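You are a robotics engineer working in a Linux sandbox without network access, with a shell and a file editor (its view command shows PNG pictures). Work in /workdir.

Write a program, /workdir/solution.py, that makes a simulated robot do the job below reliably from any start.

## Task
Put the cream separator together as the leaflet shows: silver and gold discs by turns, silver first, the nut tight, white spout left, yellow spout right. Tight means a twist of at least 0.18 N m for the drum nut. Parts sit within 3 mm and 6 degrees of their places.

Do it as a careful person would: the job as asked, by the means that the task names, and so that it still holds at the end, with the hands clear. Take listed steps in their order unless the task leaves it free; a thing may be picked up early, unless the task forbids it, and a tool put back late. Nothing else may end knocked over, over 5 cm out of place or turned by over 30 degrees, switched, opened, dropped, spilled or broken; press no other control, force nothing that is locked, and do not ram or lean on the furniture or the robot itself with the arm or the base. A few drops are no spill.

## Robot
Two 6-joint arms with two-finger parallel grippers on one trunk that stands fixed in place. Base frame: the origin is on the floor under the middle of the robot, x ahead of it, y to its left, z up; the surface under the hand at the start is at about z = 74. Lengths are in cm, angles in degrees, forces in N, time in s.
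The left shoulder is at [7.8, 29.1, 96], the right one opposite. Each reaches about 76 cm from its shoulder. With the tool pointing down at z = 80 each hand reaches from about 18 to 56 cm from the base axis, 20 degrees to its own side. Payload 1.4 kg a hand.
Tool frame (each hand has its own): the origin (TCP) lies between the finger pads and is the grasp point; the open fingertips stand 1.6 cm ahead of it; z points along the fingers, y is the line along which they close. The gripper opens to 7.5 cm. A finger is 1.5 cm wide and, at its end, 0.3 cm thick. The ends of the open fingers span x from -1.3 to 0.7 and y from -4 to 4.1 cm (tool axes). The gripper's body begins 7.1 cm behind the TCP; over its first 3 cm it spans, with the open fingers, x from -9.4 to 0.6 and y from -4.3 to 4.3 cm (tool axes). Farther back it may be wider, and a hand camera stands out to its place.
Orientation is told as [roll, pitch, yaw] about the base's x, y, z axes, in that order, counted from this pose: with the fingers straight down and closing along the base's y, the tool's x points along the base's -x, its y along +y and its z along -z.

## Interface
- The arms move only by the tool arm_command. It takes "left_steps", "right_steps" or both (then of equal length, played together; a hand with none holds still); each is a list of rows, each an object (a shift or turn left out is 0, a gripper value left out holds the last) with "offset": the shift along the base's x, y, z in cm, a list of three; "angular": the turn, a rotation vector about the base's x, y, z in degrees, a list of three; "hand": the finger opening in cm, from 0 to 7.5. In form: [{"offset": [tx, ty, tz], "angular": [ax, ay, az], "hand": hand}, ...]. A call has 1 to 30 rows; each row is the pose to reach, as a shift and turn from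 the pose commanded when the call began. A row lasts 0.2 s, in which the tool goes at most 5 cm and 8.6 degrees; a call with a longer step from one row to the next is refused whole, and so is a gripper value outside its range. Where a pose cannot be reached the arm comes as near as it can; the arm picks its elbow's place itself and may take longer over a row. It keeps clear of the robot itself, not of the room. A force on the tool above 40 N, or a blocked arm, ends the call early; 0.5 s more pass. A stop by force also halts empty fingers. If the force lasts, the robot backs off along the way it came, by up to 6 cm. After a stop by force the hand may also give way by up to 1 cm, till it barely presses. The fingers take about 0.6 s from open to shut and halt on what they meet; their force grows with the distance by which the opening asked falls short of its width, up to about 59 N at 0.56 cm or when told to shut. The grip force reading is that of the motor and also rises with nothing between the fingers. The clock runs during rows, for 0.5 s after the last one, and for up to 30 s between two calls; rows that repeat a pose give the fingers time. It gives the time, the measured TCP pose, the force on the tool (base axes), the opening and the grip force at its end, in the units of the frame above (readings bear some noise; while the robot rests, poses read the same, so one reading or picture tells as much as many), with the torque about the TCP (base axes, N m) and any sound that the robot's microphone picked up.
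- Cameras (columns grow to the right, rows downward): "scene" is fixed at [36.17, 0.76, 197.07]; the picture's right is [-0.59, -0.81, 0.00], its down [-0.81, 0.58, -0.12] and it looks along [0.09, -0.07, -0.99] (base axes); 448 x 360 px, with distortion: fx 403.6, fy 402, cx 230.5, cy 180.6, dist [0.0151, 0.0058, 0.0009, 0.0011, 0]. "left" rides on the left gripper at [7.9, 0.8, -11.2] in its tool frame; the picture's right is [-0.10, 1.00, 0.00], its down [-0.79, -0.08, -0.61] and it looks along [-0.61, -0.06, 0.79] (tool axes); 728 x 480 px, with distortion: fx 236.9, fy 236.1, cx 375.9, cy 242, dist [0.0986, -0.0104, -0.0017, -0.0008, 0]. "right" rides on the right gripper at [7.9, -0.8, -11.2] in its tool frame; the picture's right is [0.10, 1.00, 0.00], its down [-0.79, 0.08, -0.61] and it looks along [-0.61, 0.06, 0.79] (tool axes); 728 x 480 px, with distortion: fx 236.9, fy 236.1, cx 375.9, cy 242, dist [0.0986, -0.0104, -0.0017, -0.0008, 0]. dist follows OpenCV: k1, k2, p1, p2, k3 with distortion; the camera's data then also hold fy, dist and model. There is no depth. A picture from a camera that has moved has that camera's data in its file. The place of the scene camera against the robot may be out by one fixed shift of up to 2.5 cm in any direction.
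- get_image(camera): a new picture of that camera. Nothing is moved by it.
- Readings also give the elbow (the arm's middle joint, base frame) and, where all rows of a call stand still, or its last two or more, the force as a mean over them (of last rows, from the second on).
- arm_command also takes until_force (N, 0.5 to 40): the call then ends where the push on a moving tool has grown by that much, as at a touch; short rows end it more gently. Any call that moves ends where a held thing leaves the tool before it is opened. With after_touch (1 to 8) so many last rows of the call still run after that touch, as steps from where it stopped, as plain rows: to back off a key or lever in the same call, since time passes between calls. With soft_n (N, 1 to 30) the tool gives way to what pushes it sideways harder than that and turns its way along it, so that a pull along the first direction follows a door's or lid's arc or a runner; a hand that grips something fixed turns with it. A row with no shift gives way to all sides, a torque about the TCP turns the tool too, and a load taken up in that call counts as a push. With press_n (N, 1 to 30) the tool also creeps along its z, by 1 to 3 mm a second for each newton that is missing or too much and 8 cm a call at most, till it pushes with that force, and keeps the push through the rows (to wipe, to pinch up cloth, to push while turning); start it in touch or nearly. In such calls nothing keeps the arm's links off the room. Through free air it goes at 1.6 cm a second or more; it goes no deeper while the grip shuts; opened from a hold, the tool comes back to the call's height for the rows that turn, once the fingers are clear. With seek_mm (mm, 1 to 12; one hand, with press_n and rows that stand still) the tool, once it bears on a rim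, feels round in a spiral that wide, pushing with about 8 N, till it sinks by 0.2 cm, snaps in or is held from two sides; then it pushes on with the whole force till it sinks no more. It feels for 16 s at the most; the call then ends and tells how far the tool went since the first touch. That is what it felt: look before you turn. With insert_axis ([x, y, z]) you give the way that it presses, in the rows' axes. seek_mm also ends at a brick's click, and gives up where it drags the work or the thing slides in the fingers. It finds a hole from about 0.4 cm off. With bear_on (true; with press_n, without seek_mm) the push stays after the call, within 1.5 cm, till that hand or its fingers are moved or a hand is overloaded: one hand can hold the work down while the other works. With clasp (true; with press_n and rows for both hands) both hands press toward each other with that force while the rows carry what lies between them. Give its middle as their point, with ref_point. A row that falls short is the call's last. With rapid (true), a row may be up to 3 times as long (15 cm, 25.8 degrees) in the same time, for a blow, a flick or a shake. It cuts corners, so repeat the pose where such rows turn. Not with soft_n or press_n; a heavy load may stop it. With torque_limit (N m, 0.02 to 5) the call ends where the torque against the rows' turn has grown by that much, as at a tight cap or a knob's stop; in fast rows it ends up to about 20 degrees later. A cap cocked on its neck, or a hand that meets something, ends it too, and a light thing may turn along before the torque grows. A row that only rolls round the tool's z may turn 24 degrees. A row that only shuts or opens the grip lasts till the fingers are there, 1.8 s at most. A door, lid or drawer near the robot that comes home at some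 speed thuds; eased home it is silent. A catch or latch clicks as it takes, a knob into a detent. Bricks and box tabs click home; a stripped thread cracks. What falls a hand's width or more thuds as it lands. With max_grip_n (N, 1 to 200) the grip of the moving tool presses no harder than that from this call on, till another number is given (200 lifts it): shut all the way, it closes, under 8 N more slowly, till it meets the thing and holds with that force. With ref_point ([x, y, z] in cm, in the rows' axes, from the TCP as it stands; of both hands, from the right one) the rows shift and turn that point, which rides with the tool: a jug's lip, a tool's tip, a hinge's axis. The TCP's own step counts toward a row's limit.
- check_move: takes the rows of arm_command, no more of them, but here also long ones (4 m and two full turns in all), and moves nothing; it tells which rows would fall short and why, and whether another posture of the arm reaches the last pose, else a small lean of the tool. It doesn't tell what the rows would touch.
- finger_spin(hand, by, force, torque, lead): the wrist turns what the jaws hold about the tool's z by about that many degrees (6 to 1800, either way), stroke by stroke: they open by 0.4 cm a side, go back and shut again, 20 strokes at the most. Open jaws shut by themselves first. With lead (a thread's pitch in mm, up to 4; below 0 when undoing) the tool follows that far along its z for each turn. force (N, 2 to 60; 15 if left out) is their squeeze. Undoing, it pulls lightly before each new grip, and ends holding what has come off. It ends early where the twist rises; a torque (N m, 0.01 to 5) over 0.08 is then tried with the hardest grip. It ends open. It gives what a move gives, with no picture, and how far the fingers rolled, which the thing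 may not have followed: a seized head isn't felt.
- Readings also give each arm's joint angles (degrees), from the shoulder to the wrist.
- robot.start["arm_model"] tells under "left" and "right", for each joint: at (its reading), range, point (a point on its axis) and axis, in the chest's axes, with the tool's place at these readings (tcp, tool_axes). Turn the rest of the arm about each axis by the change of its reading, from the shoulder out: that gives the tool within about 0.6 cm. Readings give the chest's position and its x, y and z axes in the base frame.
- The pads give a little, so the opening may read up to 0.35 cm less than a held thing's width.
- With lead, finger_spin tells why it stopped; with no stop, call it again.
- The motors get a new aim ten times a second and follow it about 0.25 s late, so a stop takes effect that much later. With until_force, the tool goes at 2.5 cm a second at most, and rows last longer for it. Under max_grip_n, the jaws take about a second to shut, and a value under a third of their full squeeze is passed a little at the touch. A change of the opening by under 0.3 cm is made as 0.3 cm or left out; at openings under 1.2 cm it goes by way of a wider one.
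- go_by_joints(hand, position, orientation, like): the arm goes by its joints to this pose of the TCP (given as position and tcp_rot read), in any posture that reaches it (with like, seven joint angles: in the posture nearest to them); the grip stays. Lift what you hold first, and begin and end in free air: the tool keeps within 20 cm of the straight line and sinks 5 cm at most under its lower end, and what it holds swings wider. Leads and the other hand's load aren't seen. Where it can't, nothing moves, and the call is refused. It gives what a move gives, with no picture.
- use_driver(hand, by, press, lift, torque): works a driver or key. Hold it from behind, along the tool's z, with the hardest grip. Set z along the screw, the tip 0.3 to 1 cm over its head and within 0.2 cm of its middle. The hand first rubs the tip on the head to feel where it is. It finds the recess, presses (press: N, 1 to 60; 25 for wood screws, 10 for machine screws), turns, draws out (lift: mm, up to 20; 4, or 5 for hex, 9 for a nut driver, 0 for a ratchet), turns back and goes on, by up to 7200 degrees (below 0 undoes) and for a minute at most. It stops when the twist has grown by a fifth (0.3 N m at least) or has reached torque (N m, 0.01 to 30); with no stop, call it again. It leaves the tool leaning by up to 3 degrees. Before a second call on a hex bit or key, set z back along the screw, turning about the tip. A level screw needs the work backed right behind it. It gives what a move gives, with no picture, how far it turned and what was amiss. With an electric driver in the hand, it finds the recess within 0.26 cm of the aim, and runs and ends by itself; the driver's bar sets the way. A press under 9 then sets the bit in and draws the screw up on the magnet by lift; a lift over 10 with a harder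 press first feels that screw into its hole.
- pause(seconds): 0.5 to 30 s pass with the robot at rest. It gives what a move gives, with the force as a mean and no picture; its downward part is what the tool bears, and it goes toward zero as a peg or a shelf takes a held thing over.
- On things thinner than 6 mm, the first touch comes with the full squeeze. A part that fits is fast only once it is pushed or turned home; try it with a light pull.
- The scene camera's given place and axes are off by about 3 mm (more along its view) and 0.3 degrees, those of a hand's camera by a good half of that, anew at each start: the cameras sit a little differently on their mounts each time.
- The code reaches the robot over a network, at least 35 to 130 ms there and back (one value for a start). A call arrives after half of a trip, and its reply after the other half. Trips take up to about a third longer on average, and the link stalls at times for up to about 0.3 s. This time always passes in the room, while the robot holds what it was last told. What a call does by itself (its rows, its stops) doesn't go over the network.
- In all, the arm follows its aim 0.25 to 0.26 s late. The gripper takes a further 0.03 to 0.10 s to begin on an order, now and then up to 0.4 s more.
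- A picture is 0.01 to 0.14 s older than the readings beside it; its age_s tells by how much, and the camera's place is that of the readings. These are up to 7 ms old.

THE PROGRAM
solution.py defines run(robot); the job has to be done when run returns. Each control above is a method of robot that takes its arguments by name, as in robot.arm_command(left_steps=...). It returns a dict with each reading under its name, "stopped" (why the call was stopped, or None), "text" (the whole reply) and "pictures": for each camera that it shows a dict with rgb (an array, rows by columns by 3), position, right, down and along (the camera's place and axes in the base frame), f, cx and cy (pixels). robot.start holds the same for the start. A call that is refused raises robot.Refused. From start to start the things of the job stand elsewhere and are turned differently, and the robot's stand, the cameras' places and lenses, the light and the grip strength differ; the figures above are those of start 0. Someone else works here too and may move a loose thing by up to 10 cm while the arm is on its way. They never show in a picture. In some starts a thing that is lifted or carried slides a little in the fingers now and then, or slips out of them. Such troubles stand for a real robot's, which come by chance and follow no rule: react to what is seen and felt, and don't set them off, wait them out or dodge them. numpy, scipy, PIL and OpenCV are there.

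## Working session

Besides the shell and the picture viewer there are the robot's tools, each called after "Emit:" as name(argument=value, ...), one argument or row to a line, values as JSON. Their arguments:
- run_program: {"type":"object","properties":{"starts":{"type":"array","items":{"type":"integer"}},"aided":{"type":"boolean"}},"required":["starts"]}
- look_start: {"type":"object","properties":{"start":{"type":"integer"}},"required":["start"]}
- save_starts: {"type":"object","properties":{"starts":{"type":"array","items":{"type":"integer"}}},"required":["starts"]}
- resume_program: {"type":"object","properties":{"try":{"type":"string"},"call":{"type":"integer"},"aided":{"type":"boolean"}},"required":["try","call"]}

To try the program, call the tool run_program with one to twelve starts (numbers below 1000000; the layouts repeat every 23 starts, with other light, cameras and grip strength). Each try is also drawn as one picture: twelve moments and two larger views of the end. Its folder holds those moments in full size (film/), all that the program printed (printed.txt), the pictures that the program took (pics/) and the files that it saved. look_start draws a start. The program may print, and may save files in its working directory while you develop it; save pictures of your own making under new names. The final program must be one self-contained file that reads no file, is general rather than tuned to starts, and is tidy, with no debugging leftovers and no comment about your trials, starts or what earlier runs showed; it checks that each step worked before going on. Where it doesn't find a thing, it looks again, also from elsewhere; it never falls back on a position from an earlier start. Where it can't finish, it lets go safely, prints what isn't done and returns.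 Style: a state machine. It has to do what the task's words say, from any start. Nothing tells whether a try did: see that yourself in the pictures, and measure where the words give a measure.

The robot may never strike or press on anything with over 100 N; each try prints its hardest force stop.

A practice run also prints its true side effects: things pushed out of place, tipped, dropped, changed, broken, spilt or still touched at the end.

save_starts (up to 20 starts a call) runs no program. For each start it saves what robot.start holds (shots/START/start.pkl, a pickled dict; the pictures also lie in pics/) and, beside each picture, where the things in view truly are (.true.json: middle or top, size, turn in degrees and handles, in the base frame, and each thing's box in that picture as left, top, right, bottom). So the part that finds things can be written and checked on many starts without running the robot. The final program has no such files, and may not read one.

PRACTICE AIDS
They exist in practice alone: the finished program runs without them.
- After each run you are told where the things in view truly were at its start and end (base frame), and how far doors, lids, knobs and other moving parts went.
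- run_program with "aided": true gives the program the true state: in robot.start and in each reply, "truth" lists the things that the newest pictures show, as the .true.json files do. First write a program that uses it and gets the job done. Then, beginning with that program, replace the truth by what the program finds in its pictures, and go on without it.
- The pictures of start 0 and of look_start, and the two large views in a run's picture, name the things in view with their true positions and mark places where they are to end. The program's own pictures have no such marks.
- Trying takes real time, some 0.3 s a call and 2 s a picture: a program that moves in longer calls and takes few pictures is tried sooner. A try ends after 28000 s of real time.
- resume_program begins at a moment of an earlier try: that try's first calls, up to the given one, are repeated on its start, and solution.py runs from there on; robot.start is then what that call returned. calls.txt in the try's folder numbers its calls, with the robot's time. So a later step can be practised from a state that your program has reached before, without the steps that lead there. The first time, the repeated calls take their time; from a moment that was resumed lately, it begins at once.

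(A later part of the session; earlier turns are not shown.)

```bash
cd /workdir; cat src/20_parts.py src/30_arm.py
```

```text
# ---------------------------------------------------------------- the parts

TABLE, TRAY, TALLEST = 74.0, 74.8, 86.0     # heights of the table, of the boards on it, and of the tallest loose part
WORK_AREA = ((26.0, 82.0), (-72.0, 62.0))

# Colours are ranges of log(red / green), log(blue / green) and log(brightness).
SILVER = ((-0.25, 0.18), (-0.3, 0.25), (-1.1, 2))
GREY = ((-0.3, 0.35), (-0.5, 0.35), (-2.6, 2))
GOLD = ((0.0, 0.55), (-9, -0.7), (-2, 2))
BRASS = ((0.0, 0.65), (-9, -0.5), (-2.2, 2))
BLUE = ((-9, -0.25), (0.2, 9), (-2.2, 2))
GREEN = ((-9, -0.12), (-0.9, 0.05), (-2.2, 2))
RED = ((0.6, 9), (-9, 0.2), (-1.4, 2))
MAROON = ((0.5, 9), (-9, 0.2), (-3.5, -0.7))
BLACK = ((-0.6, 0.6), (-1.5, 0.6), (-9, -1.3))


def spout(top):
    """The lines and the rod of a level trough that points along x."""
    lines = [((5.9, y, top), (13.4, y, top), 1.0) for y in (-1.1, -0.85, 0.85, 1.1)]
    lines += [((5.9, y, top - 1.6), (13.4, y, top - 1.6), 0.3) for y in (-1.1, 1.1)]
    return dict(lines=lines, rods=[((7.0, 0, top - 0.8), (12.8, 0, top - 0.8), 1.3, 0)])


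def label_lines():
    """The border of the label on the stand, which faces away from the crank."""
    low, high = ([r * level(180 + a) + z * UP for a in np.linspace(-34.5, 34.5, 7)] for r, z in ((5.07, 3.85), (4.82, 6.4)))
    border = low + high[::-1] + low[:1]
    return [(a, b, 2.0 if a[2] != b[2] else 0.5) for a, b in zip(border, border[1:])]


def foot_marks():
    return [(spin(a) @ (2.55, y, 0.97), spin(a) @ (3.35, y, 0.97), 2.0) for a in (0, 90, 180, 270) for y in (-0.1, 0.1)]


DISC = [(0.84, 1.4, .7), (1.2, 1.4, 0), (2.6, 0, 0), (2.8, 0, 1), (2.8, 0.24, .5), (1.28, 1.7, 1), (0.84, 1.7, 1)]
SHAPES = {
    "stand": Shape([(0, 0, 0), (7.5, 0.15, .7), (7.5, 0.97, .7), (7.0, 1.5, .5), (5.24, 1.5, .2), (4.64, 8.05, .1), (5.38, 9.2, .3),
                    (5.38, 11.52, .7), (5.2, 11.8, .3), (5.0, 11.8, 1), (5.0, 9.95, .2), (0, 9.95, 0)], MAROON, label_lines(),
                   [((4.9, 0, 6), (8.4, 0, 6), 0.55, 1), ((8.6, 0, 6), (8.6, -6.3, 6), 0.55, 0.5),
                    ((9.0, -6.3, 6), (13.4, -6.3, 6), 0.8, 1)]),
    "foot": Shape([(0, 0, 0), (3.42, 0.1, .5), (3.42, 0.97, 1), (2.46, 0.97, .7), (1.28, 2.13, .5), (0.81, 2.13, .3),
                   (0.81, 8.0, .5), (0.61, 8.15, 0), (0.61, 9.5, .3), (0.48, 9.7, 1), (0, 9.7, 0)], GREY, foot_marks(), period=90.0),
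    "silver": Shape(DISC, SILVER),
    "gold": Shape(DISC, GOLD),
    "neck": Shape([(0.82, 1.4, 0), (1.1, 1.3, 0), (2.6, 0, 0), (2.86, 0.03, 1), (1.25, 1.5, .3), (1.25, 2.8, 1), (0.82, 2.8, 1)], BLUE),
    "hood": Shape([(0.84, 6.2, 0), (3.05, 4.3, 0), (3.05, 0, 0), (3.29, 0, .5), (3.29, 4.5, 1), (1.79, 6.0, .5),
                   (1.79, 7.2, 1), (0.84, 7.2, 1)], GREY),
    "nut": Shape([(0.62, 0, 0), (1.48, 0, .5), (1.48, 1.4, 1), (0.62, 1.4, 1)], BRASS),
    "white": Shape([(3.69, 0.8, .7), (5.55, 0.8, 0), (5.55, 0, 0), (5.85, 0, 1), (5.85, 5.6, 1), (5.57, 5.6, 1),
                    (5.57, 1.1, .3), (4.0, 1.1, 0), (4.0, 2.6, .7), (3.69, 2.6, .7)], GREY, **spout(2.3)),
    "yellow": Shape([(2.48, 0.7, .7), (5.1, 0.7, 0), (5.1, 0, 0), (5.45, 0, 0), (5.45, 0.7, 0), (5.85, 0.7, 1), (5.85, 4.6, 1),
                     (5.63, 4.6, 1), (5.63, 0.95, .3), (2.48, 0.95, 1)], GOLD, **spout(2.4)),
    "chamber": Shape([(0, 0.7, 0), (5.1, 0.7, 0), (5.1, 0, 0), (5.45, 0, 0), (5.45, 0.7, 0), (5.85, 0.7, 1), (5.85, 4.0, 1),
                      (5.6, 4.0, 1), (5.6, 0.96, .3), (3.12, 0.96, .2), (3.12, 1.77, .7), (2.92, 1.77, .7), (2.92, 0.96, .3),
                      (0, 0.96, 0)], GREEN),
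    "float": Shape([(0, 0, 0), (2.6, 0.18, 1), (2.6, 0.98, .7), (2.42, 1.22, .5), (0.81, 1.22, .2), (0.81, 2.5, .4),
                    (0.6, 2.7, .5), (0, 2.7, 0)], RED),
    "bowl": Shape([(0, 0.7, 0), (5.1, 0.7, 0), (5.1, 0, 0), (5.45, 0, 0), (5.45, 0.7, 0), (5.8, 0.7, .3), (7.99, 4.0, .7),
                   (7.99, 8.5, 1), (7.69, 8.5, 1), (7.69, 4.0, .5), (5.53, 1.0, .3), (1.2, 1.0, 0), (1.2, 3.41, 1), (0.87, 3.41, 1),
                   (0.87, 1.0, 0), (0, 1.0, 0)], GREY),
    "plug": Shape([(0, 0, 0), (0.58, 0.02, 3), (0.58, 8.97, 0), (1.19, 8.97, 1), (1.19, 10.6, .3), (1.0, 10.8, 1), (0, 10.8, 0)], BLACK),
}
COUNTS = dict.fromkeys(SHAPES, 1) | {"silver": 5, "gold": 4}
REST = dict.fromkeys(SHAPES, TRAY) | {"stand": TABLE, "silver": TRAY + 1.3, "gold": TRAY + 1.3}
WEIGHTS = {"foot": 1.6, "hood": 1.7, "white": 0.9, "yellow": 0.9, "chamber": 0.9, "bowl": 3.4}    # N
PEG = Shape([(0, -1.3, 0), (0.8, -1.3, 0), (0.8, 1.6, 0), (0, 1.6, 0)])
BOARD = Shape([(0, 0, 0), (15, 0, 0), (15, TRAY - TABLE, 0), (0, TRAY - TABLE, 0)])
HOLDERS = {"silver": PEG, "gold": PEG, "plug": Shape([(0, -0.3, 0), (1.4, -0.3, 0), (1.4, 1.8, 0), (0, 1.8, 0)])}

# How a part is pinched: the pinch's distance from the axis, the height of the fingertips, the height at which the
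# fingers are centred on it, the width between the pads, the opening on the way there, and the squeeze.
Pinch = namedtuple("Pinch", "offset tip level width opening force")
PINCHES = {
    "stand": Pinch(5.19, 10.35, 11.7, 0.45, 3.0, 200),
    "foot": Pinch(0, 5.0, 6.5, 1.6, 4.5, 200),
    "silver": Pinch(0, -0.6, 0.2, 5.6, 7.5, 25),
    "gold": Pinch(0, -0.6, 0.2, 5.6, 7.5, 25),
    "neck": Pinch(0, 1.7, 2.5, 2.45, 5.0, 30),
    "hood": Pinch(0, 1.8, 3.2, 6.6, 7.5, 40),
    "nut": Pinch(0, 0.35, 1.0, 2.95, 4.8, 40),
    "white": Pinch(5.71, 3.4, 5.4, 0.35, 2.4, 200),
    "yellow": Pinch(5.74, 2.4, 4.4, 0.35, 2.6, 200),
    "chamber": Pinch(5.74, 1.9, 3.9, 0.35, 2.6, 200),
    "float": Pinch(0, 1.5, 2.2, 1.6, 4.0, 30),
    "bowl": Pinch(7.85, 5.6, 8.2, 0.35, 3.0, 200),
    "plug": Pinch(0, 8.8, 9.9, 2.4, 5.0, 200),
}

# The leaflet's steps. Heights are over the table: where the part sits, and below which it is threaded on or in. The bases
# are the parts that it is lined up with. The turn is from the crank's direction. A part may be let go a drop over its
# seat, or twisted clockwise before it is let go. One with play in its seat is centred by eye. It has to look right from
# so many places.
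Step = namedtuple("Step", "kind seat entry bases turn drop twist play looks", defaults=((), None, 0, 0, False, 1))
STEPS = [Step("foot", 10.0, 11.8, ("stand",), turn=0)]
STEPS += [Step(("silver", "gold")[i % 2], 11.05 + 0.4 * i, 19.7, ("stand", "foot"), drop=1.2) for i in range(9)]
STEPS += [Step("neck", 14.65, 19.7, ("stand", "foot")),
          Step("hood", 11.0, 19.7, ("stand", "foot", "neck")),
          Step("nut", 19.2, 19.7, ("hood", "foot"), twist=50),
          Step("white", 11.0, 19.7, ("stand", "hood", "nut"), turn=90, play=True, looks=2),
          Step("yellow", 15.9, 19.7, ("stand", "hood", "nut", "white"), turn=-90, play=True, looks=2),
          Step("chamber", 19.8, 20.5, ("stand", "white", "yellow"), play=True),
          Step("float", 20.8, 23.8, ("yellow", "chamber"), play=True),
          Step("bowl", 23.1, 23.8, ("white", "yellow", "chamber"), play=True),
          Step("plug", 24.05, 26.5, ("bowl",), play=True, looks=2)]
NUT_SEAT = 18.2         # where the nut is when it is screwed down
NUT_TORQUE = 0.38       # N m beyond what the wrist reads while the nut turns freely


# ---------------------------------------------------------------- the arms

STIFFNESS = np.degrees([5, 5, 5, 0.5, 0.27, 0.17])    # N m per radian
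PLAY = np.radians([0.03, 0.27, 0.14, 0.6, 0.5, 0.55])    # how far friction keeps each joint behind its command
MARGINS = np.radians([[5, 5], [5, 5], [44, 5], [3, 3], [12, 12], [4, 4]])
BORNE = np.array([[10], [8], [5], [8]]) * (np.arange(6) <= [[1], [2], [3], [5]])    # N of each link that each joint bears
DRIFT = np.radians(1.0)     # how far a joint's error can follow the posture in one row
FINGER_LINES = [[(0.49, 4.12, 1.53), (0.54, 4.53, -1.02), (0.54, 5.69, -3.82)],
                [(-0.56, 3.81, 1.63), (-2.17, 3.89, 0.24), (-3.76, 4.06, -1.12)]]
FINGERS = Shape([(0, 0, 0), (0.01, 0, 0), (0, 0.01, 0)], lines=[
    (np.multiply(a, (1, side, 1)), np.multiply(b, (1, side, 1)), 1.0)
    for line in FINGER_LINES for a, b in zip(line, line[1:]) for side in (-1, 1)])
# Balls (x, z, radius) that make up a finger, and (x, y, z, radius) for the rest of the hand, in tool axes.
FINGER_BALLS = np.array([(0.55, 1.45, .15), (-0.3, 1.45, .15), (0.5, 0.5, .25), (-1.3, 0.5, .25), (0.3, -0.7, .4), (-1.3, -0.7, .4),
                         (-2.7, -0.8, .4), (0, -2.2, .65), (-2, -2.2, .65), (-4.1, -2.3, .65), (-0.3, -4, 1), (-2.4, -4, 1),
                         (-4.5, -4, 1), (-6.6, -4.3, 1), (-0.5, -6, 1.2), (-3, -6, 1.2), (-5.6, -6, 1.2), (-8.4, -5.4, 1.2)])
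HAND_BALLS = np.array([(x, y, -8.6, 1.7) for x in (-1, -4.4, -7.8) for y in (-3.3, 0, 3.3)]
                      + [(-4.4, 0, -12, 3.3), (-4.4, 0, -16.7, 3.6), (1.5, 0, -12.2, 0.9), (4, 0, -12.2, 0.9),
                         (6.2, 0, -12.2, 1.1), (8.6, 0, -12.1, 2.3)])


def placed(balls, pose):
    return np.c_[pose(balls[:, :3]), balls[:, 3]]


def jacobian(tool, points, axes):
    """The tool's shift and turn per turn of each joint."""
    return np.vstack([np.cross(axes, tool.p - points).T, axes.T])


def turn_between(a, b, axis):
    """The angle about an axis from one vector to another."""
    return np.arctan2(axis @ cross(a, b), a @ b - (a @ axis) * (b @ axis))


class Arm:
    """One arm: its kinematics, how the true hand differs from the readings, and its motions."""

    def __init__(self, robot, hand):
        self.robot, self.hand = robot, hand
        self.side = 1 if hand == "left" else -1
        start, model = robot.start, robot.start["arm_model"][hand]
        chest = Pose(start["chest position"], squared_up(start["chest axes"]))
        used = [i for i, (low, high) in enumerate(model["range"]) if high > low]
        self.home = np.radians(model["at"])[used]
        self.limits = np.radians(model["range"])[used] + MARGINS * [1, -1]
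        self.points = chest(np.array(model["point"])[used])
        self.axes = unit(np.array(model["axis"])[used]) @ chest.R.T
        self.home_tool = chest * Pose(model["tcp"], squared_up(model["tool_axes"]))
        self.wrist = self.points[5] + self.axes[5] * ((self.points[4] - self.points[5]) @ self.axes[5])
        self.offsets, self.flex, self.shift = np.zeros(6), np.zeros(6), np.zeros(3)
        self.q = self.sent = self.joints(self.read_pose(start))
        self.adrift = False     # whether the commanded pose is in doubt
        self.opening, self.force, self.torque = start[hand + "_grip_width"], np.zeros(3), np.zeros(3)
        self.lens = View(start["pictures"][hand], hand, 7.5)
        self.mount = self.read_pose(start).inverse() * self.lens.pose
        self.lens.pose = Pose()
        self.load = self.hold = None    # the thing in the hand, and its pose in tool axes

    # ---- kinematics

    def chain(self, q):
        """The tool's pose, and each joint's point and axis, at some joint angles."""
        moved, points, axes = Pose(), [], []
        for point, axis, angle in zip(self.points, self.axes, q - self.home):
            points.append(moved(point))
            axes.append(moved.R @ axis)
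            R = turn(axis * angle)
            moved = moved * Pose(point - R @ point, R)
        return moved * self.home_tool, np.array(points), np.array(axes)

    def joints(self, pose):
        """The joint angles that give a tool pose, or None beyond the arm's length."""
        (p1, p2, p3, p4, _, _), (a1, a2, _, _, a5, a6) = self.points, self.axes
        motion = pose * self.home_tool.inverse()
        d1 = turn_between(self.wrist - p1, motion(self.wrist) - p1, a1)
        back = turn(-a1 * d1)
        R = back @ motion.R
        sense = np.sign(a2 @ cross(a5, a6))
        d5 = np.arcsin(np.clip(sense * a2 @ R @ a6, -1, 1)) - np.arcsin(sense * a2 @ a6)
        pitch = turn_between(turn(a5 * d5) @ a6, R @ a6, a2)
        d6 = turn_between(a5, (turn(a2 * pitch) @ turn(a5 * d5)).T @ R @ a5, a6)
        reach = back @ (motion(self.wrist) - p1) + p1 - turn(a2 * pitch) @ (self.wrist - p4) - p2
        upper, fore = p3 - p2, p4 - p3
        bend = (reach @ reach - upper @ upper - fore @ fore) / (2 * np.sqrt((upper @ upper) * (fore @ fore)))
        if abs(bend) > 1:
            return None
        bent = turn_between(upper, fore, a2)
        d3 = np.sign(bent) * np.arccos(bend) - bent
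        d2 = turn_between(upper + turn(a2 * d3) @ fore, reach, a2)
        return wrap(self.home + [d1, d2, d3, pitch - d2 - d3, d5, d6], 2 * np.pi)

    @staticmethod
    def weight_torques(tool, points, axes):
        """About how hard the arm's own weight turns each joint (N m)."""
        centres = np.array([(points[1] + points[2]) / 2, (points[2] + points[3]) / 2, points[4], tool((-4.4, 0, -9))])
        levers = centres[:, None] - points
        return (BORNE * (levers[..., 0] * axes[:, 1] - levers[..., 1] * axes[:, 0])).sum(0) / 100

    def errors(self, q):
        """How far the joints truly are from some readings: by their zeros, their flex and a shift of the tool."""
        chain = self.chain(q)
        return self.offsets + self.flex * self.weight_torques(*chain) + np.linalg.solve(jacobian(*chain), np.r_[self.shift, 0, 0, 0])

    def true_chain(self, q):
        return self.chain(q + self.errors(q))

    def pose_at(self, q):
        return self.true_chain(q)[0]

    @property
    def pose(self):
        return self.pose_at(self.q)

    def solve(self, pose, slack=0.0):
        """The readings at which the tool truly has a pose, or None if it can't get there."""
        true = q = self.joints(pose)
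        for _ in range(8):
            if true is None or self.room(q) < -20:
                return None
            q, last = true - self.errors(np.clip(q, *(self.limits + [-0.05, 0.05]).T)), q
            if abs(q - last).max() < 0.002:
                break
        return q if self.room(q) > -slack else None

    def room(self, q):
        """Degrees to the nearest joint limit."""
        return np.degrees(min((q - self.limits[:, 0]).min(), (self.limits[:, 1] - q).min()))

    def outward(self, point):
        return heading(np.asarray(point) - self.points[0])

    def balls(self, q, opening=None, loaded=True):
        """Centres and radii of balls that cover the fingers, the hand, the forearm and the load."""
        tool, points, _ = self.true_chain(q)
        x, z, r = FINGER_BALLS.T
        half = (self.opening if opening is None else opening) / 2
        hand = [np.c_[x, side * (half + r), z, r] for side in (-1, 1)] + [HAND_BALLS + [0, 0, 0, 0.5]]
        if loaded and self.load:
            hand.append(placed(self.load.shape.balls, self.hold))
        links = np.vstack([np.linspace(points[2], points[3], 5), points[4]])
        return np.vstack([placed(np.vstack(hand), tool), np.c_[links, np.full(6, 4.0)]])

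    # ---- motion

    def read_pose(self, reply):
        R = Rotation.from_euler("xyz", reply[self.hand + "_tcp_rot"], degrees=True).as_matrix()
        return Pose(reply[self.hand + "_position"], R @ TOOL_DOWN)

    def read(self, reply):
        """Takes in a reply. Returns why its call ended short, or None."""
        self.q = self.joints(self.read_pose(reply))
        self.opening = reply[self.hand + "_grip_width"]
        self.force, self.torque = np.array(reply[self.hand + "_ft_force"]), np.array(reply[self.hand + "_torque"])
        stopped = reply.get("stopped") or next((key for key in reply if "out of reach" in key), None)
        if stopped:
            self.sent, self.adrift = self.q, True
        return stopped

    def take_up(self):
        """In free air: gives the pose outright, so that it is known again from where the rows count."""
        pose = self.chain(self.q)[0]
        angles = Rotation.from_matrix(pose.R @ TOOL_DOWN).as_euler("xyz", degrees=True)
        self.sent, self.adrift = self.q, False
        self.read(self.robot.go_by_joints(hand=self.hand, position=pose.p.tolist(), orientation=angles.tolist(),
                                          like=np.insert(np.degrees(self.q), 2, 0).tolist()))

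    def send(self, path, opening=None, hold=0, **options):
        """Plays a path of commanded joint angles. Returns why it was stopped, or None."""
        path = list(path) + [path[-1]] * hold
        for first in range(0, len(path), 30):
            origin, rows = self.chain(self.sent)[0], []
            for q in path[first:first + 30]:
                pose = self.chain(q)[0]
                rows.append({"offset": (pose.p - origin.p).tolist(), "angular": np.degrees(turn_vector(pose.R @ origin.R.T)).tolist()})
                if opening is not None:
                    rows[-1]["hand"] = float(opening)
            reply = self.robot.arm_command(**{self.hand + "_steps": rows}, **options)
            self.sent = path[first:first + 30][-1]
            if stopped := self.read(reply):
                return stopped
        return None

    def steps(self, a, b, stride):
        """Joint angles from a (left out) to b, so close that the tool goes a stride (cm) at most in each step."""
        samples = np.linspace(a, b, 2 + int(abs(b - a).max() / 0.15))
        poses, drift = [self.chain(q)[0] for q in samples], abs(np.diff([self.errors(q) for q in samples], axis=0)).max()
        longest = max(max(np.linalg.norm(p.p - o.p), np.degrees(np.linalg.norm(turn_vector(p.R @ o.R.T))) / 2)
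                      for p, o in zip(poses, poses[1:]))
        return list(np.linspace(a, b, int(np.ceil((len(poses) - 1) * max(longest / stride, drift / DRIFT) + 1e-6)) + 1)[1:])

    def follow(self, goals, stride=3.0, pull=np.zeros(6), **options):
        """Goes through some readings. The commands lead by each joint's friction, and by its give under the load and
        under a pull (N and N cm)."""
        path, at = [self.sent], self.q
        for goal in goals:
            tool, points, axes = self.chain(goal)
            torques = pull @ jacobian(tool, points, axes)
            if self.load:
                torques += np.cross(axes, (tool * self.hold)(self.load.shape.middle) - points)[:, 2] * WEIGHTS.get(self.load.kind, 0)
            lead = PLAY * np.clip((goal - at) / np.radians(0.15), -1, 1) + torques / 100 / STIFFNESS
            for q in self.steps(at, goal, stride):
                path += self.steps(path[-1], q + lead, 4.0)
            at = goal
        return self.send(path[1:], **options)

    def line(self, pose, start=None):
        """Readings along the straight way to a pose."""
        start = start or self.pose
        size = max(np.linalg.norm(pose.p - start.p) / 2.5, np.degrees(np.linalg.norm(turn_vector(pose.R @ start.R.T))) / 8)
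        goals = [self.solve(start.toward(pose, share), 2.5) for share in np.linspace(0, 1, int(size) + 2)[1:]]
        if any(q is None for q in goals):
            raise NoWay(f"the {self.hand} arm can't reach {np.round(pose.p, 1)}")
        return goals

    def glide(self, pose, stride=1.0, **options):
        return self.follow(self.line(pose), stride, **options)

    def move(self, pose, stride=1.0, **options):
        """Goes straight to a pose, where nothing ought to stop it."""
        stopped = self.glide(pose, stride, **options)
        if stopped:
            raise Trouble(f"the {self.hand} arm was stopped: {stopped}")

    def settle(self, pose, tolerance=0.15, point=(0, 0, 0)):
        """Goes to a pose in free air, and again until a point in tool axes has got there."""
        for _ in range(3):
            self.move(pose, hold=1)
            if np.linalg.norm((self.pose(point) - pose(point)) * [1, 1, 0.5]) < tolerance:
                return

    def seek(self):
        """Presses down and feels round for a hole. Returns how far the tool sank after it first touched."""
        reply = self.robot.arm_command(**{self.hand + "_steps": [{}, {}]}, press_n=6, seek_mm=5, insert_axis=[0, 0, -1])
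        self.read(reply)
        self.sent, self.adrift = self.q, True
        return -reply.get(f"the {self.hand} tool went since the first touch", (0, 0, 0))[2]

    def holds(self):
        """Whether the fingers are still as far apart as the load keeps them."""
        return self.load is not None and self.opening > max(0.1, 0.3 * PINCHES[self.load.kind].width)

    def grip(self, opening, force=200):
        self.send([self.sent], opening, hold=1, max_grip_n=force)

    def look(self):
        """A picture, with the camera placed as well as the arm knows it."""
        view = View(self.robot.get_image(camera=self.hand)["pictures"][self.hand], self.hand, self.opening)
        view.arm, view.q, view.pose = self, self.q, self.pose * self.mount
        return view

    def find_fingers(self, views):
        """Sets the camera's place on the hand from the open fingers in some pictures."""
        blend = copy.copy(views[0])
        blend.tone = np.percentile([np.minimum(v.tone, 0.6) for v in views], 70, axis=0).astype(np.float32)
        blend.free, blend.pose = np.ones_like(blend.free), self.mount
        fit = Fit(blend, [(FINGERS, Pose())], Pose(), spread(0.25, 0.25, 0.05, 0.05), turned=True, blurs=(4, 3, 2, 1.3, 1, 1))
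        if fit.match > 0.5:
            self.mount = fit.pose.inverse() * self.mount
        return fit
```

```bash
cd /workdir; cat src/40_survey.py
```

```text
# ---------------------------------------------------------------- finding the parts, and calibrating the arms on them

SHOWN = 0.44    # the share of a part's outline that the pictures have to show


class Thing:
    """A part and where it is believed to be."""

    def __init__(self, kind, pose):
        self.kind, self.shape, self.pose = kind, SHAPES[kind], pose
        self.home = Pose(pose.p) if pose.p.any() and pose.axis[2] > 0.998 else None     # where it stood upright at first
        self.sightings = []
        self.failures = []          # the tool's axes in the grips that came to nothing

    @property
    def body(self):
        return self.shape, self.pose

    @property
    def lies_flat(self):
        """Whether it is a disc that is off its peg, so that the fingertips can't get under its rim."""
        return PINCHES[self.kind].tip < 0 and self.pose.p[2] < TRAY + 0.6

    @property
    def pinch(self):
        return PINCHES[self.kind]._replace(tip=0.25, level=0.35) if self.lies_flat else PINCHES[self.kind]

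    def overlaps(self, shape, pose):
        """Whether another body would stand in the same place."""
        return np.linalg.norm((pose(shape.middle) - self.pose(self.shape.middle))[:2]) < 0.8 * (shape.radius + self.shape.radius)


class Sighting:
    """A part's pose as one picture shows it, kept in the camera's frame."""

    def __init__(self, kind, fit):
        self.kind, self.view = kind, fit.view
        self.local = fit.view.pose.inverse() * fit.pose
        axes = np.kron(np.eye(2), fit.view.pose.R)
        self.information = axes.T @ fit.information @ axes
        self.worth = (fit.match - 0.35) * np.sqrt(fit.weight)

    @property
    def pose(self):
        return self.view.pose * self.local


def hiders_of(view, pose, things):
    """The bodies that may stand between the camera and a place."""
    sight = pose.p - view.pose.p
    near = []
    for thing in things:
        to = thing.pose(thing.shape.middle) - view.pose.p
        nearest = to - sight * np.clip(to @ sight / (sight @ sight), 0, 1)
        if np.linalg.norm(nearest) < thing.shape.radius + thing.shape.height / 2 + 5:
            near.append(thing.body)
    return near


def convincing(fit, shape, least=0.45, beyond_doubt=1.0):
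    colour = fit.view.share(shape.colour, fit.pose(shape.skin(60)))[0]
    return fit.match > least and fit.weight > 12 and fit.shown > 0.4 and (colour > 0.3 or fit.match > beyond_doubt)


def in_sight(view, shape, pose):
    near = np.linalg.norm(pose(shape.middle) - view.pose.p) < 32 + 4 * shape.radius
    return near and view.sees(view.project(pose(shape.landmarks))).mean() > 0.4


def detect(view, kind):
    """Sightings of one kind of part by its colour, in a picture whose place is only roughly known."""
    shape, found = SHAPES[kind], []
    for guess in colour_peaks(view, shape, Pose(UP * REST[kind]), WORK_AREA, COUNTS[kind] + 2):
        guess, score = align(view, shape, guess, 0.7 + 0.15 * shape.radius, 2.5)
        if score > 0.1:
            fit = max((Fit(view, [(shape, Pose())], guess, spread(1.5, 1.5, 6), blurs=blurs) for blurs in (BLURS, WIDE_BLURS[1:])),
                      key=lambda f: f.match)
            if convincing(fit, shape) and abs(fit.pose.p[2] - REST[kind]) < 3.5:
                found.append(Sighting(kind, fit))
    return found


def gather(sightings, reach):
    """Groups sightings into things; of those that claim one place or exceed their number, the best seen stay."""
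    groups, things = [], []
    for s in sorted(sightings, key=lambda s: -s.worth):
        near = [t for t in groups if t.kind == s.kind and np.linalg.norm(t.pose.p - s.pose.p) < reach]
        if not near:
            near = [Thing(s.kind, s.pose)]
            groups += near
        if all(other.view is not s.view for other in near[0].sightings):
            near[0].sightings.append(s)
    for t in sorted(groups, key=lambda t: -sum(s.worth for s in t.sightings)):
        if sum(o.kind == t.kind for o in things) < COUNTS[t.kind] and not any(o.overlaps(*t.body) for o in things):
            things.append(t)
    return things


def confirm(views, thing, others):
    """Fits a thing in each picture that ought to show it, and keeps the sightings. Returns how well they do, from 0 to 1."""
    others = [t for t in others if t is not thing]
    fits = [Fit(view, [(thing.shape, Pose())], thing.pose, spread(0.5, 0.5, 2), hiders_of(view, thing.pose, others))
            for view in views if in_sight(view, *thing.body)]
    thing.sightings = [Sighting(thing.kind, fit) for fit in fits if convincing(fit, thing.shape, 0.4)]
    return np.mean([fit.match for fit in fits if fit.shown > 0.4]) if len(thing.sightings) > 1 else 0.0


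def outline_peaks(views, shape, rest, known, area, step=0.3, tile=20):
    """The free places in an area where the outline of a body resting as given shows best in all pictures, best first."""
    xs, ys = (np.arange(low + step * tile / 2, high + step * tile / 2, step * tile) for low, high in area)
    shifts = np.c_[(np.indices((tile, tile)).reshape(2, -1).T - (tile - 1) / 2) * step, np.zeros(tile * tile)]
    score = np.zeros((len(xs), tile, len(ys), tile), np.float32)
    for (i, x), (j, y) in itertools.product(enumerate(xs), enumerate(ys)):
        pose = rest.shifted((x, y, 0))
        scores = [shift_scores(view, shape, pose, shifts, hiders_of(view, pose, known)) for view in views if in_sight(view, shape, pose)]
        if len(scores) > 1:
            score[i, :, j] = np.divide(*sum(scores)).reshape(tile, tile) * len(scores) / (len(scores) + 1)
    score = score.reshape(len(xs) * tile, -1)
    peaks = np.argwhere((score == cv2.dilate(score, np.ones((11, 11), np.uint8))) & (score > 0.07))
    for i, j in sorted(peaks, key=lambda peak: -score[tuple(peak)]):
        pose = rest.shifted(shifts[0] + (xs[0] + step * i, ys[0] + step * j, 0))
        shares = [view.share(shape.colour, pose(shape.skin(60)))[0] for view in views if in_sight(view, shape, pose)]
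        if len(shares) > 1 and np.mean(shares) > 0.25 and not any(t.overlaps(shape, pose) for t in known):
            yield pose


def fit_all(views, kind, guess, others):
    """A thing near a guess as all pictures show it; it may lean, as on the edge of a board."""
    shape = SHAPES[kind]
    first, *more = [view for view in views if in_sight(view, shape, guess)]
    hiders = [t.body for t in others if np.linalg.norm(t.pose.p - guess.p) < 12 + t.shape.extent]
    leans = [guess.turned(turn(0.2 * level(a)), guess(shape.middle / 3)) for a in range(0, 360, 60)]
    fits = [Fit(first, [(shape, Pose())], guess, spread(1, 0.7, 12), hiders, blurs=WIDE_BLURS[1:], more=more)]
    if fits[0].match < 0.55:
        fits += [Fit(first, [(shape, Pose())], lean, spread(1, 0.7, 12), hiders, blurs=WIDE_BLURS[3:], more=more) for lean in leans]
    return Thing(kind, max(fits, key=lambda fit: fit.match).pose)


def find(views, kind, known, rests, area=WORK_AREA):
    """The parts of one kind that are missing among known things, as far as some well placed pictures show them."""
    wanted, found = COUNTS[kind] - sum(t.kind == kind for t in known), []
    for rest in rests:
        if len(found) < wanted:
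            guesses = itertools.islice(outline_peaks(views, SHAPES[kind], rest, known + found, area), wanted + 1)
            things = [fit_all(views, kind, guess, known) for guess in guesses]
            for score, thing in sorted(((confirm(views, t, known), t) for t in things), key=lambda pair: -pair[0]):
                if score > SHOWN and len(found) < wanted and not any(t.overlaps(*thing.body) for t in known + found):
                    found.append(thing)
    return found


# How far each may be off: the joints' zeros, their flex, the arm's base, and the camera's place and turn on the hand.
ARM_DOUBT = np.r_[np.radians([0.4, 0.7, 0.9, 3, 1.5, 2]), np.radians([1e-3, 0.1, 0.15, 0.4, 1e-3, 1e-3]), [1.5] * 3,
                  [0.03] * 3, np.radians([0.2] * 3)]
TIP_DOUBT = 0.5
VIEW_DOUBT = np.r_[[0.06] * 3, np.radians([0.12] * 3)]


def error_slopes(arm, q, of_camera):
    """The true pose of the camera or of the tool, and its shift and turn per error of the arm."""
    tool, points, axes = arm.true_chain(q)
    pose = tool * arm.mount if of_camera else tool
    by_joint = jacobian(pose, points, axes)
    return pose, np.hstack([by_joint, by_joint * arm.weight_torques(*arm.chain(q)), np.eye(6)[:, :3], of_camera * np.kron(np.eye(2), tool.R)])


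def calibrate(arms, views, things, rounds=6):
    """Finds the arms' errors and the things' poses with which all sightings agree."""
    n = len(ARM_DOUBT)
    first_view, first_thing = n * len(arms), n * len(arms) + 6 * len(views)
    columns_of = {arm: n * i + np.arange(n) for i, arm in enumerate(arms)}
    columns_of |= {item: first_view + 6 * i + np.arange(6) for i, item in enumerate(views + things)}
    prior = np.r_[np.tile(ARM_DOUBT, len(arms)), np.tile(VIEW_DOUBT, len(views)), np.full(6 * len(things), 10)] ** -2.0
    x, mounts = np.zeros(len(prior)), {arm: arm.mount for arm in arms}
    for arm in arms:
        x[columns_of[arm][:15]] = np.r_[arm.offsets, arm.flex, arm.shift]

    def add(columns, slope, weight, miss):
        H[np.ix_(columns, columns)] += slope.T @ weight @ slope
        pull[columns] -= slope.T @ weight @ miss

    for step in range(rounds + 1):
        H, pull, slopes = np.diag(prior), -prior * x, {}
        for arm in arms:
            arm.offsets, arm.flex, arm.shift, shift, twist = np.split(x[columns_of[arm]], [6, 12, 15, 18])
            arm.mount = Pose(mounts[arm].p + shift, turn(twist) @ mounts[arm].R)
            usual = np.mean([view.q for view in views if view.arm is arm], 0)
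            tool, slope = error_slopes(arm, usual, False)
            add(columns_of[arm], slope[:3], np.eye(3) / TIP_DOUBT ** 2, tool.p - arm.chain(usual)[0].p)
        for view in views:
            camera, slope = error_slopes(view.arm, view.q, True)
            own = x[columns_of[view]]
            view.pose, slopes[view] = Pose(camera.p + own[:3], turn(own[3:]) @ camera.R), np.hstack([slope, np.eye(6)])
        if step == rounds:
            return
        for thing in things:
            off = np.r_[0, 0, thing.pose.p[2] - REST[thing.kind], cross(UP, thing.pose.axis)]
            strange = (off[2] / 0.15) ** 2 + (off[3:] @ off[3:]) / np.radians(1.5) ** 2
            firm = np.r_[0, 0, 0.06 ** -2, [np.radians(0.5) ** -2] * 3] / (1 + strange * step / 3) ** 2
            add(columns_of[thing], np.eye(6), np.diag(firm), off)
            for s in thing.sightings:
                seen, axes = s.pose, np.kron(np.eye(2), s.view.pose.R)
                weight = axes @ s.information @ axes.T
                miss = np.r_[thing.pose.p - seen.p, cross(seen.axis, thing.pose.axis)]
                lever = np.block([[np.eye(3), np.cross(seen.p - s.view.pose.p, np.eye(3))], [np.zeros((3, 3)), np.eye(3)]])
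                add(np.r_[columns_of[s.view.arm], columns_of[s.view], columns_of[thing]], np.hstack([-lever @ slopes[s.view], np.eye(6)]),
                    weight / (1 + miss @ weight @ miss / (12 if step else 3000)), miss)
        change = np.linalg.solve(H, pull)
        x[:first_thing] += change[:first_thing]
        for thing in things:
            d = change[columns_of[thing]]
            thing.pose = Pose(thing.pose.p + d[:3], turn(d[3:]) @ thing.pose.R)


def refit(view, thing, others, doubt, reach=0.0, turned=False):
    """A known thing fitted anew in a picture, or None where the picture doesn't show it."""
    if not in_sight(view, *thing.body):
        return None
    hiders = hiders_of(view, thing.pose, [t for t in others if t is not thing])
    guess = align(view, thing.shape, thing.pose, reach, reach, hiders)[0] if reach else thing.pose
    if turned:
        fit = best_fit(view, thing.shape, turned_about(thing.shape, guess), doubt, hiders)
    else:
        fit = Fit(view, [(thing.shape, Pose())], guess, doubt, hiders)
    return fit if convincing(fit, thing.shape, 0.4, 0.6) else None


def refit_held(view, thing, others):
    """A part in the hand fitted anew, or None. It may have swung about the pinch or slid in it."""
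    shape, tool, hiders = thing.shape, view.arm.pose, hiders_of(view, thing.pose, others)
    pinch = tool(0.7 * UP)

    def swung(angle):
        return thing.pose.turned(turn(tool.R[:, 1] * np.radians(angle)), pinch)

    guesses = turned_about(shape, thing.pose) + [swung(angle) for angle in (-8, -4, 4, 8) if shape.extent > 4]
    fit = best_fit(view, shape, guesses, levered(spread(0.12, 0.3, 4, 4), thing.pose.p - pinch), hiders, WIDE_BLURS[3:], thing.pose)
    if fit.match < 0.6:
        guesses = [align(view, shape, swung(angle), 1.5, 0.5, hiders)[0] for angle in (0, -15, 15, -30, 30, -45, 45)]
        slid = best_fit(view, shape, guesses, spread(0.4, 0.4, 10, 10), hiders, WIDE_BLURS[1:])
        fit = slid if slid.match > fit.match + 0.08 else fit
    return fit if convincing(fit, shape, 0.42, 0.6) else None


def resting_poses(kind):
    """The ways in which a part that was moved may rest."""
    return [Pose(UP * height) for height in sorted({REST[kind], TRAY, TABLE}, reverse=kind != "stand")]


def fuse(fits):
    """The pose on which the fits in several pictures agree."""
    first = fits[0].pose
    weights = [np.linalg.inv(fit.doubt + spread(0.1, 0.1, 0.2, 0.2)) for fit in fits]
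    offs = [np.r_[fit.pose.p - first.p, turn_vector(fit.pose.R @ first.R.T)] for fit in fits]
    step = np.linalg.solve(sum(weights), sum(w @ off for w, off in zip(weights, offs)))
    return Pose(first.p + step[:3], turn(step[3:]) @ first.R)


def find_turn(views, thing, others):
    """Turns a thing about its axis to where its spout, crank or marks show. Returns how clear that is."""
    turns = np.arange(0, thing.shape.period, 3.0)
    scores = sum(turn_scores(view, thing.shape, pose, turns, hiders_of(view, pose, [t for t in others if t is not thing]))
                 for view, pose in views)
    best = turns[scores.argmax()]
    thing.pose = thing.pose * Pose(R=spin(best))
    return scores.max() - scores[abs(wrap(turns - best, thing.shape.period)) > 15].max()


def work_out(arms, views):
    """All parts that some pictures show; the arms are calibrated on the way, first on the parts of a plain colour."""
    sightings = [s for view in views for kind in ("gold", "silver", "neck", "yellow", "chamber", "float", "stand") for s in detect(view, kind)]
    for reach in (4.0, 2.0):
        things = gather(sightings, reach)
        calibrate(arms, views, things)
    for last in (False, True):
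        things = [t for t in things if confirm(views, t, things) > SHOWN]
        calibrate(arms, views, things, 4)
        for kind in sorted(SHAPES, key=lambda kind: -SHAPES[kind].radius):
            things += find(views, kind, things, resting_poses(kind)[:3 if last else 1])
        calibrate(arms, views, things, 4)
    for thing in things:
        if thing.shape.lines:
            find_turn([(s.view, Pose(s.pose.p, thing.pose.R)) for s in thing.sightings], thing, things)
    return [Thing(thing.kind, thing.pose) for thing in things]
```

```bash
cd /workdir; cat src/50_plan.py
```

```text
# ---------------------------------------------------------------- planning grips, ways and viewpoints

BACK_OFF = 6.0      # how far behind a grip the hand stops to look
LIFT = 2.8          # how far a part is lifted straight up
HOVER = 0.8         # how far over the stack a part is lined up
SLACK = 0.12        # how far over its seat a part with play is let go, so that the hand doesn't push it aside
TILTS = range(0, 71, 5)


def gap(balls, bodies, floor=TRAY):
    """The least distance from some balls to the floor, the robot's trunk and shoulders, and some bodies; exact up to 4 cm."""
    x, y, z, r = balls.T
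    trunk = np.hypot(np.maximum(x - 17.2, 0), np.maximum(z - 85.7, 0))
    shoulder = np.hypot(np.maximum(np.hypot(x - 6, abs(y) - 30) - 6, 0), np.maximum(z - 101, 0))
    least = (np.minimum(np.minimum(trunk, shoulder), z - floor) - r).min()
    for shape, pose in bodies:
        near = balls[np.linalg.norm(balls[:, :3] - pose(shape.middle), axis=1) - balls[:, 3] < shape.extent + 4]
        if len(near):
            least = min(least, (shape.distance(pose.inverse()(near[:, :3])) - near[:, 3]).min())
    return least


def backed(tool, distance):
    return tool.shifted(-distance * tool.axis)


def grip_pose(pinch, azimuth, tilt, side):
    """The tool's pose in a part's frame, leaning toward an azimuth, with the wedge of each finger centred on the pinch."""
    t, depth = np.radians(tilt), pinch.level - pinch.tip
    corner = np.array([1.6 * np.sin(t) - 0.55 * np.cos(t), 0, -1.6 * np.cos(t) - 0.55 * np.sin(t)])
    ahead = (1.1 * np.cos(t) - depth * np.tan(t) + (depth - 1.1 * np.sin(t)) * np.tan(np.radians(42) - t)) / 2
    return Pose(R=spin(azimuth)) * Pose([-ahead, side * pinch.offset, pinch.tip] - corner, tool_axes(0, tilt))


def ease(arm, tools, opening, bodies, floor=TRAY, load=None):
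    """How comfortably the arm takes some tool poses: (the least gap, a score), or None if it can't."""
    readings = []
    for tool in tools:
        readings.append(arm.solve(tool))
        if readings[-1] is None:
            return None
    balls = np.vstack([arm.balls(q, opening, False) for q in readings])
    least = gap(balls, bodies, floor)
    room = min(arm.room(q) for q in readings)
    twist = max(abs(np.degrees(q[4]) - 90) + 0.3 * abs(np.degrees(q[5])) for q in readings)
    return least, 4 * min(least, 0.8) + 0.15 * min(room, 10) - 0.02 * twist


def plan_setting(arm, step, hold, axis, bodies):
    """The best turn about the stack's axis for setting a part down that is held so: (score, turn), or None."""
    pinch, options = PINCHES[step.kind], []
    period = SHAPES[step.kind].period
    turns = np.arange(0, 360, 10) if step.turn is None else step.turn + np.arange(0, 360, period)
    for angle in turns:
        tools = [axis * Pose(UP * (step.entry + HOVER), spin(angle)) * hold.inverse(),
                 axis * Pose(UP * (step.seat + step.drop), spin(angle - step.twist)) * hold.inverse()]
        found = ease(arm, tools + [backed(tools[1], 3)], pinch.width + 1.0, bodies, min(TRAY, axis.p[2]))
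        if found and found[0] > 0:
            options.append((found[1], angle))
    return max(options, default=None)


def ground(thing):
    """The height of the floor at a thing, and the edge of the board on which it leans, if it does."""
    pose, slope = thing.pose, np.hypot(*thing.pose.axis[:2])
    if slope < 0.07 or pose.p[2] > TRAY + 0.6:
        return (TABLE if pose.p[2] < TABLE + 0.4 else TRAY), []
    uphill = (TRAY - pose.p[2]) * pose.axis[2] / slope - 0.4 + BOARD.radius
    return TABLE, [(BOARD, Pose([*(pose.p - uphill * level(heading(pose.axis)))[:2], TABLE]))]


def plan_grip(arm, thing, step, axis, others):
    """The best grip with which a part can be both taken and set down, as the tool's pose in the part's frame, or None."""
    floor, board = ground(thing)
    pinch, bodies, options = thing.pinch, others + board + [thing.body], []
    for tilt, side in itertools.product(TILTS, (-1, 1) if pinch.offset else (1,)):
        takes = []
        for lean in range(-80, 81, 10):
            grip = grip_pose(pinch, arm.outward(thing.pose.p) + lean - thing.pose.yaw, tilt, side)
            tool = thing.pose * grip
            found = ease(arm, [tool.shifted(LIFT * UP), tool, backed(tool, BACK_OFF / 2), backed(tool, BACK_OFF)], pinch.opening, bodies, floor)
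            if found and found[0] > 0.05:
                tried = sum(np.exp(-(np.linalg.norm(turn_vector(tool.R @ R.T)) / 0.4) ** 2) for R in thing.failures)
                takes.append((found[1] - abs(tilt - 15) / 40 - 3 * tried, grip))
        takes.sort(key=lambda take: -take[0])
        for score, grip in takes[:1 if step.turn is None else None]:
            setting = plan_setting(arm, step, grip.inverse(), axis, others)
            if setting:
                options.append((score + setting[0], grip))
    return max(options, key=lambda option: option[0], default=(0, None))[1]


def plan_turning(arms, axis, bodies):
    """The best stroke for screwing the nut down: (arm, tilt, the azimuths from first to last), or None."""
    pinch, options = PINCHES["nut"], []
    for arm, tilt in itertools.product(arms, range(0, 41, 4)):
        def clear(azimuth):
            tools = [axis * Pose(UP * height) * grip_pose(pinch, azimuth, tilt, 1) for height in (NUT_SEAT, NUT_SEAT + 3.5)]
            found = ease(arm, tools, pinch.opening, bodies)
            return bool(found) and found[0] > 0

        for free, azimuths in itertools.groupby(arm.outward(axis.p) - axis.yaw + np.arange(100, -101, -10), clear):
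            azimuths = list(azimuths)
            spare = max(len(azimuths) - 13, 0) // 2
            if free and len(azimuths) > 3:
                options.append((10 * min(len(azimuths), 13) - 2.5 * tilt, arm, tilt, azimuths[spare:spare + 13]))
    return max(options, key=lambda option: option[0])[1:] if options else None


def detours():
    """Changes of the joints after the start and before the goal of a way: the shoulder raised, then at random."""
    for first, last in sorted(itertools.product(range(0, 41, 8), repeat=2), key=lambda pair: sum(pair) + max(pair)):
        yield np.radians([[0, -first, 0, 0, 0, 0], [0, -last, 0, 0, 0, 0]])
    chance = np.random.default_rng(0).normal([0, -20, 0, 0, 0, 0], [15, 15, 25, 25, 8, 8], (150, 2, 6))
    yield from np.radians(chance * np.linspace(0.4, 1.3, 150)[:, None, None])


def plan_way(arm, goal, bodies, height):
    """Readings that lead to a goal clear of some bodies, and over some height as far as may be."""
    def gaps_at(q):
        balls = arm.balls(q)
        return np.array([gap(balls, bodies), 2.5 + 0.3 * ((balls[:, 2] - balls[:, 3]).min() - height)])

    ends = np.array([arm.q, goal])
    first, last = gaps_at(arm.q), gaps_at(goal)
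    low, high = np.minimum(arm.limits[:, 0], ends), np.maximum(arm.limits[:, 1], ends)
    best = (-np.inf, None)
    for detour in detours():
        corners = [arm.q, *np.clip(ends + detour, low, high), goal]
        path = [q for a, b in zip(corners, corners[1:]) for q in arm.steps(a, b, 2.0)]
        spare = np.inf
        for i, q in enumerate(path):
            wanted = np.minimum(2.5, np.minimum(first + 0.35 * i, last + 0.35 * (len(path) - 1 - i)) - 0.3)
            spare = min(spare, *(gaps_at(q) - wanted))
            if spare < min(best[0], 0):
                break
        if spare > best[0]:
            best = spare, [b for a, b in zip(corners, corners[1:]) if abs(b - a).max() > 0] or [goal]
        if spare >= 0:
            break
    if best[0] < -1.2:
        raise NoWay(f"no clear way for the {arm.hand} arm")
    return best[1]


def plan_vantage(arm, points, bodies, distance=22.0, swing=0.0, rise=40.0, floor=TRAY):
    """Readings at which the hand's camera sees some points, from about a given way round and up."""
    middle = np.mean(points, 0)
    grid = np.array(list(itertools.product(range(-45, 46, 15), range(10, 71, 10), (1, 1.2, 1.45), range(-45, 46, 15), range(0, 51, 10))))
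    bearing, pitch, far, pan, tilt = grid.T
    a, b = np.radians(arm.outward(middle) + bearing), np.radians(pitch)
    eyes = middle - (far * distance)[:, None] * np.c_[np.cos(a) * np.cos(b), np.sin(a) * np.cos(b), -np.sin(b)]
    axes = Rotation.from_euler("yz", np.c_[-tilt, np.degrees(a) + pan], degrees=True).as_matrix() @ TOOL_DOWN
    pixels = arm.lens.project((points - eyes[:, None]) @ axes @ arm.mount.R)
    score = 8 * arm.lens.sees(pixels).mean(1) - (abs(bearing - swing) + abs(pitch - rise) + 0.4 * abs(pan)) / 30 - 2 * far
    score -= np.linalg.norm(pixels.clip(0, arm.lens.size).mean(1) - [arm.lens.centre[0], 130], axis=1) / 400
    for i in np.argsort(-score)[:2500]:
        q = arm.solve(Pose(eyes[i] - axes[i] @ arm.mount.p, axes[i]))
        if q is not None and gap(arm.balls(q), bodies, floor) > 3:
            return q
    raise NoWay(f"the {arm.hand} hand finds no place to look from")


class Floor:
    """Where the stand can be: its flange on the bare table, and its crank clear of the parts."""

    ORIGIN, CELL, SIZE = np.array([15.0, -40.0]), 0.5, (140, 150)
    CRANK = np.array([(8.6, 0), (8.6, -3), (8.6, -6.3), (11, -6.3), (13.6, -6.3)])
    PIVOT = 5.6         # a sideways pull at the rim turns the stand about a point this far beyond its axis

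    def __init__(self, views, stand):
        self.cells = np.dstack([*(self.ORIGIN[:, None, None] + self.CELL * np.indices(self.SIZE)), np.full(self.SIZE, TABLE + 0.4)])
        tones, back = [], stand.pose.inverse()
        for view in views:
            pixels = view.project(self.cells)
            seen = view.sees(pixels) & (unit(view.pose.p - self.cells)[..., 2] > 0.5)
            seen[seen] = ~stand.shape.hides(back(view.pose.p), back(self.cells[seen]))
            tones.append(np.ma.array(view.lookup(view.tone, pixels)[..., 0], mask=~seen))
        tone = np.ma.median(np.ma.stack(tones), 0).filled(0)
        away = np.linalg.norm(self.cells - stand.pose.p, axis=2)
        taken = (tone < 0.7 * np.percentile(tone[(away > 8.5) & (away < 13)], 60)) & (away > 8.6)
        taken = cv2.morphologyEx(taken.astype(np.uint8), cv2.MORPH_OPEN, np.ones((4, 4), np.uint8), anchor=(-1, -1))
        self.bare = cv2.distanceTransform(1 - taken, cv2.DIST_L2, 5) * self.CELL - stand.shape.radius
        self.bare[self.cells[..., 0] > max(stand.pose.p[0], 52) + 2] = 0
        demerit = np.hypot(self.cells[..., 0] - 25, self.cells[..., 1] + 9) + 0.8 * np.clip(4 - self.bare, 0, 4)
        self.goal = self.cells.reshape(-1, 3)[np.argmin(demerit + 99 * ((self.bare < 1.2) | (self.cells[..., 0] < 34)))][:2]

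    def at(self, image, places):
        return View.lookup(image.astype(np.float32), ((places - self.ORIGIN) / self.CELL)[..., ::-1])

    def room(self, places, yaws):
        """How much the stand has to spare at some places and turns."""
        c, s = np.cos(np.radians(yaws))[..., None], np.sin(np.radians(yaws))[..., None]
        crank = places[..., None, :] + np.stack([c * self.CRANK[:, 0] - s * self.CRANK[:, 1], s * self.CRANK[:, 0] + c * self.CRANK[:, 1]], -1)
        return np.minimum(self.at(self.bare, places) - 0.8, self.at(self.clear, crank).min(-1) - 2.3)

    def chart(self, bodies):
        """Works out how much swinging leads to the goal from each place and turn, going round some bodies."""
        self.clear = np.min([shape.distance(pose.inverse()(self.cells + 5.6 * UP)) for shape, pose in bodies], 0)
        i, j, k = np.indices((36, 41, 36))
        toll = np.where(self.room(self.goal + np.stack([i - 4, j - 20], -1), 10.0 * k) > 0, 1.0, 6.0)
        self.far = np.full(toll.shape, 999.0)
        self.far[4, 20, 0] = 0
        for _ in range(60):
            for move in itertools.product((-1, 0, 1), repeat=3):
                shift, twist = np.hypot(*move[:2]), 1.2 * abs(move[2])
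                self.far = np.minimum(self.far, np.roll(self.far, move, (0, 1, 2)) + toll * (max(shift, twist) + 0.35 * min(shift, twist)))

    def cost(self, places, yaws):
        return map_coordinates(self.far, [*(places - self.goal + (4, 20)).T, yaws / 10], order=1, mode="grid-wrap")

    def strokes(self, pose):
        """Swings by the rim, best first: the azimuth of the grip, and the stand's poses on the way.

        A straight pull at the rim would tip the stand, so each swing draws it only a little toward the grip."""
        turns = np.r_[-52:-12:4, -12:13:1.5, 16:53:4]
        azimuth, angle, draw = (g.ravel() for g in np.meshgrid(np.arange(0, 360, 10), turns, np.linspace(0, 0.05, 3), indexing="ij"))
        swept = angle[:, None] * np.linspace(0, 1, 13)
        moves = (draw * abs(angle) + 1j * self.PIVOT * np.radians(angle))[:, None] / 12 * np.exp(1j * np.radians(azimuth[:, None] + swept))
        moves[:, 1:], moves[:, 0] = (moves[:, 1:] + moves[:, :-1]) / 2, 0
        places, yaws = pose.p[:2] + np.dstack([moves.real, moves.imag]).cumsum(1), pose.yaw + swept
        room = self.room(places[:, ::2], yaws[:, ::2])
        cost = self.cost(places[:, -1], yaws[:, -1]) + 999 * (room.min(1) < np.minimum(room[:, 0], 0) - 0.05)
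        for i in np.argsort(cost)[:np.sum(cost < self.cost(places[:1, 0], yaws[:1, 0])[0] - 0.1)]:
            yield azimuth[i], [Pose([*p, pose.p[2]], spin(yaw)) for p, yaw in zip(places[i], yaws[i])]


def plan_stroke(arms, floor, stand, bodies):
    """The best pull that an arm can make: (arm, grip in the stand's frame, the stand's poses), or None."""
    pinch = PINCHES["stand"]
    for azimuth, poses in floor.strokes(stand.pose):
        options = []
        for arm, side in itertools.product(arms, (-1, 1)):
            lean = azimuth - 90 * side
            if abs(wrap(lean - arm.outward(stand.pose.p))) > 80:
                continue
            for tilt in range(5, 46, 8):
                grip = grip_pose(pinch, lean - stand.pose.yaw, tilt, side)
                tools = [poses[-1] * grip, poses[0] * grip, poses[6] * grip] + [backed(p * grip, BACK_OFF) for p in (poses[0], poses[-1])]
                found = ease(arm, tools, pinch.opening, bodies)
                if found and found[0] > 1.5 and min(arm.room(arm.solve(tool)) for tool in tools[:3]) > 4:
                    if ease(arm, tools[1:2], pinch.opening, [stand.body])[0] > -0.05:
                        options.append((found[1] - tilt / 15, arm, grip))
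        if options:
            return *max(options, key=lambda option: option[0])[1:], poses
    return None
```

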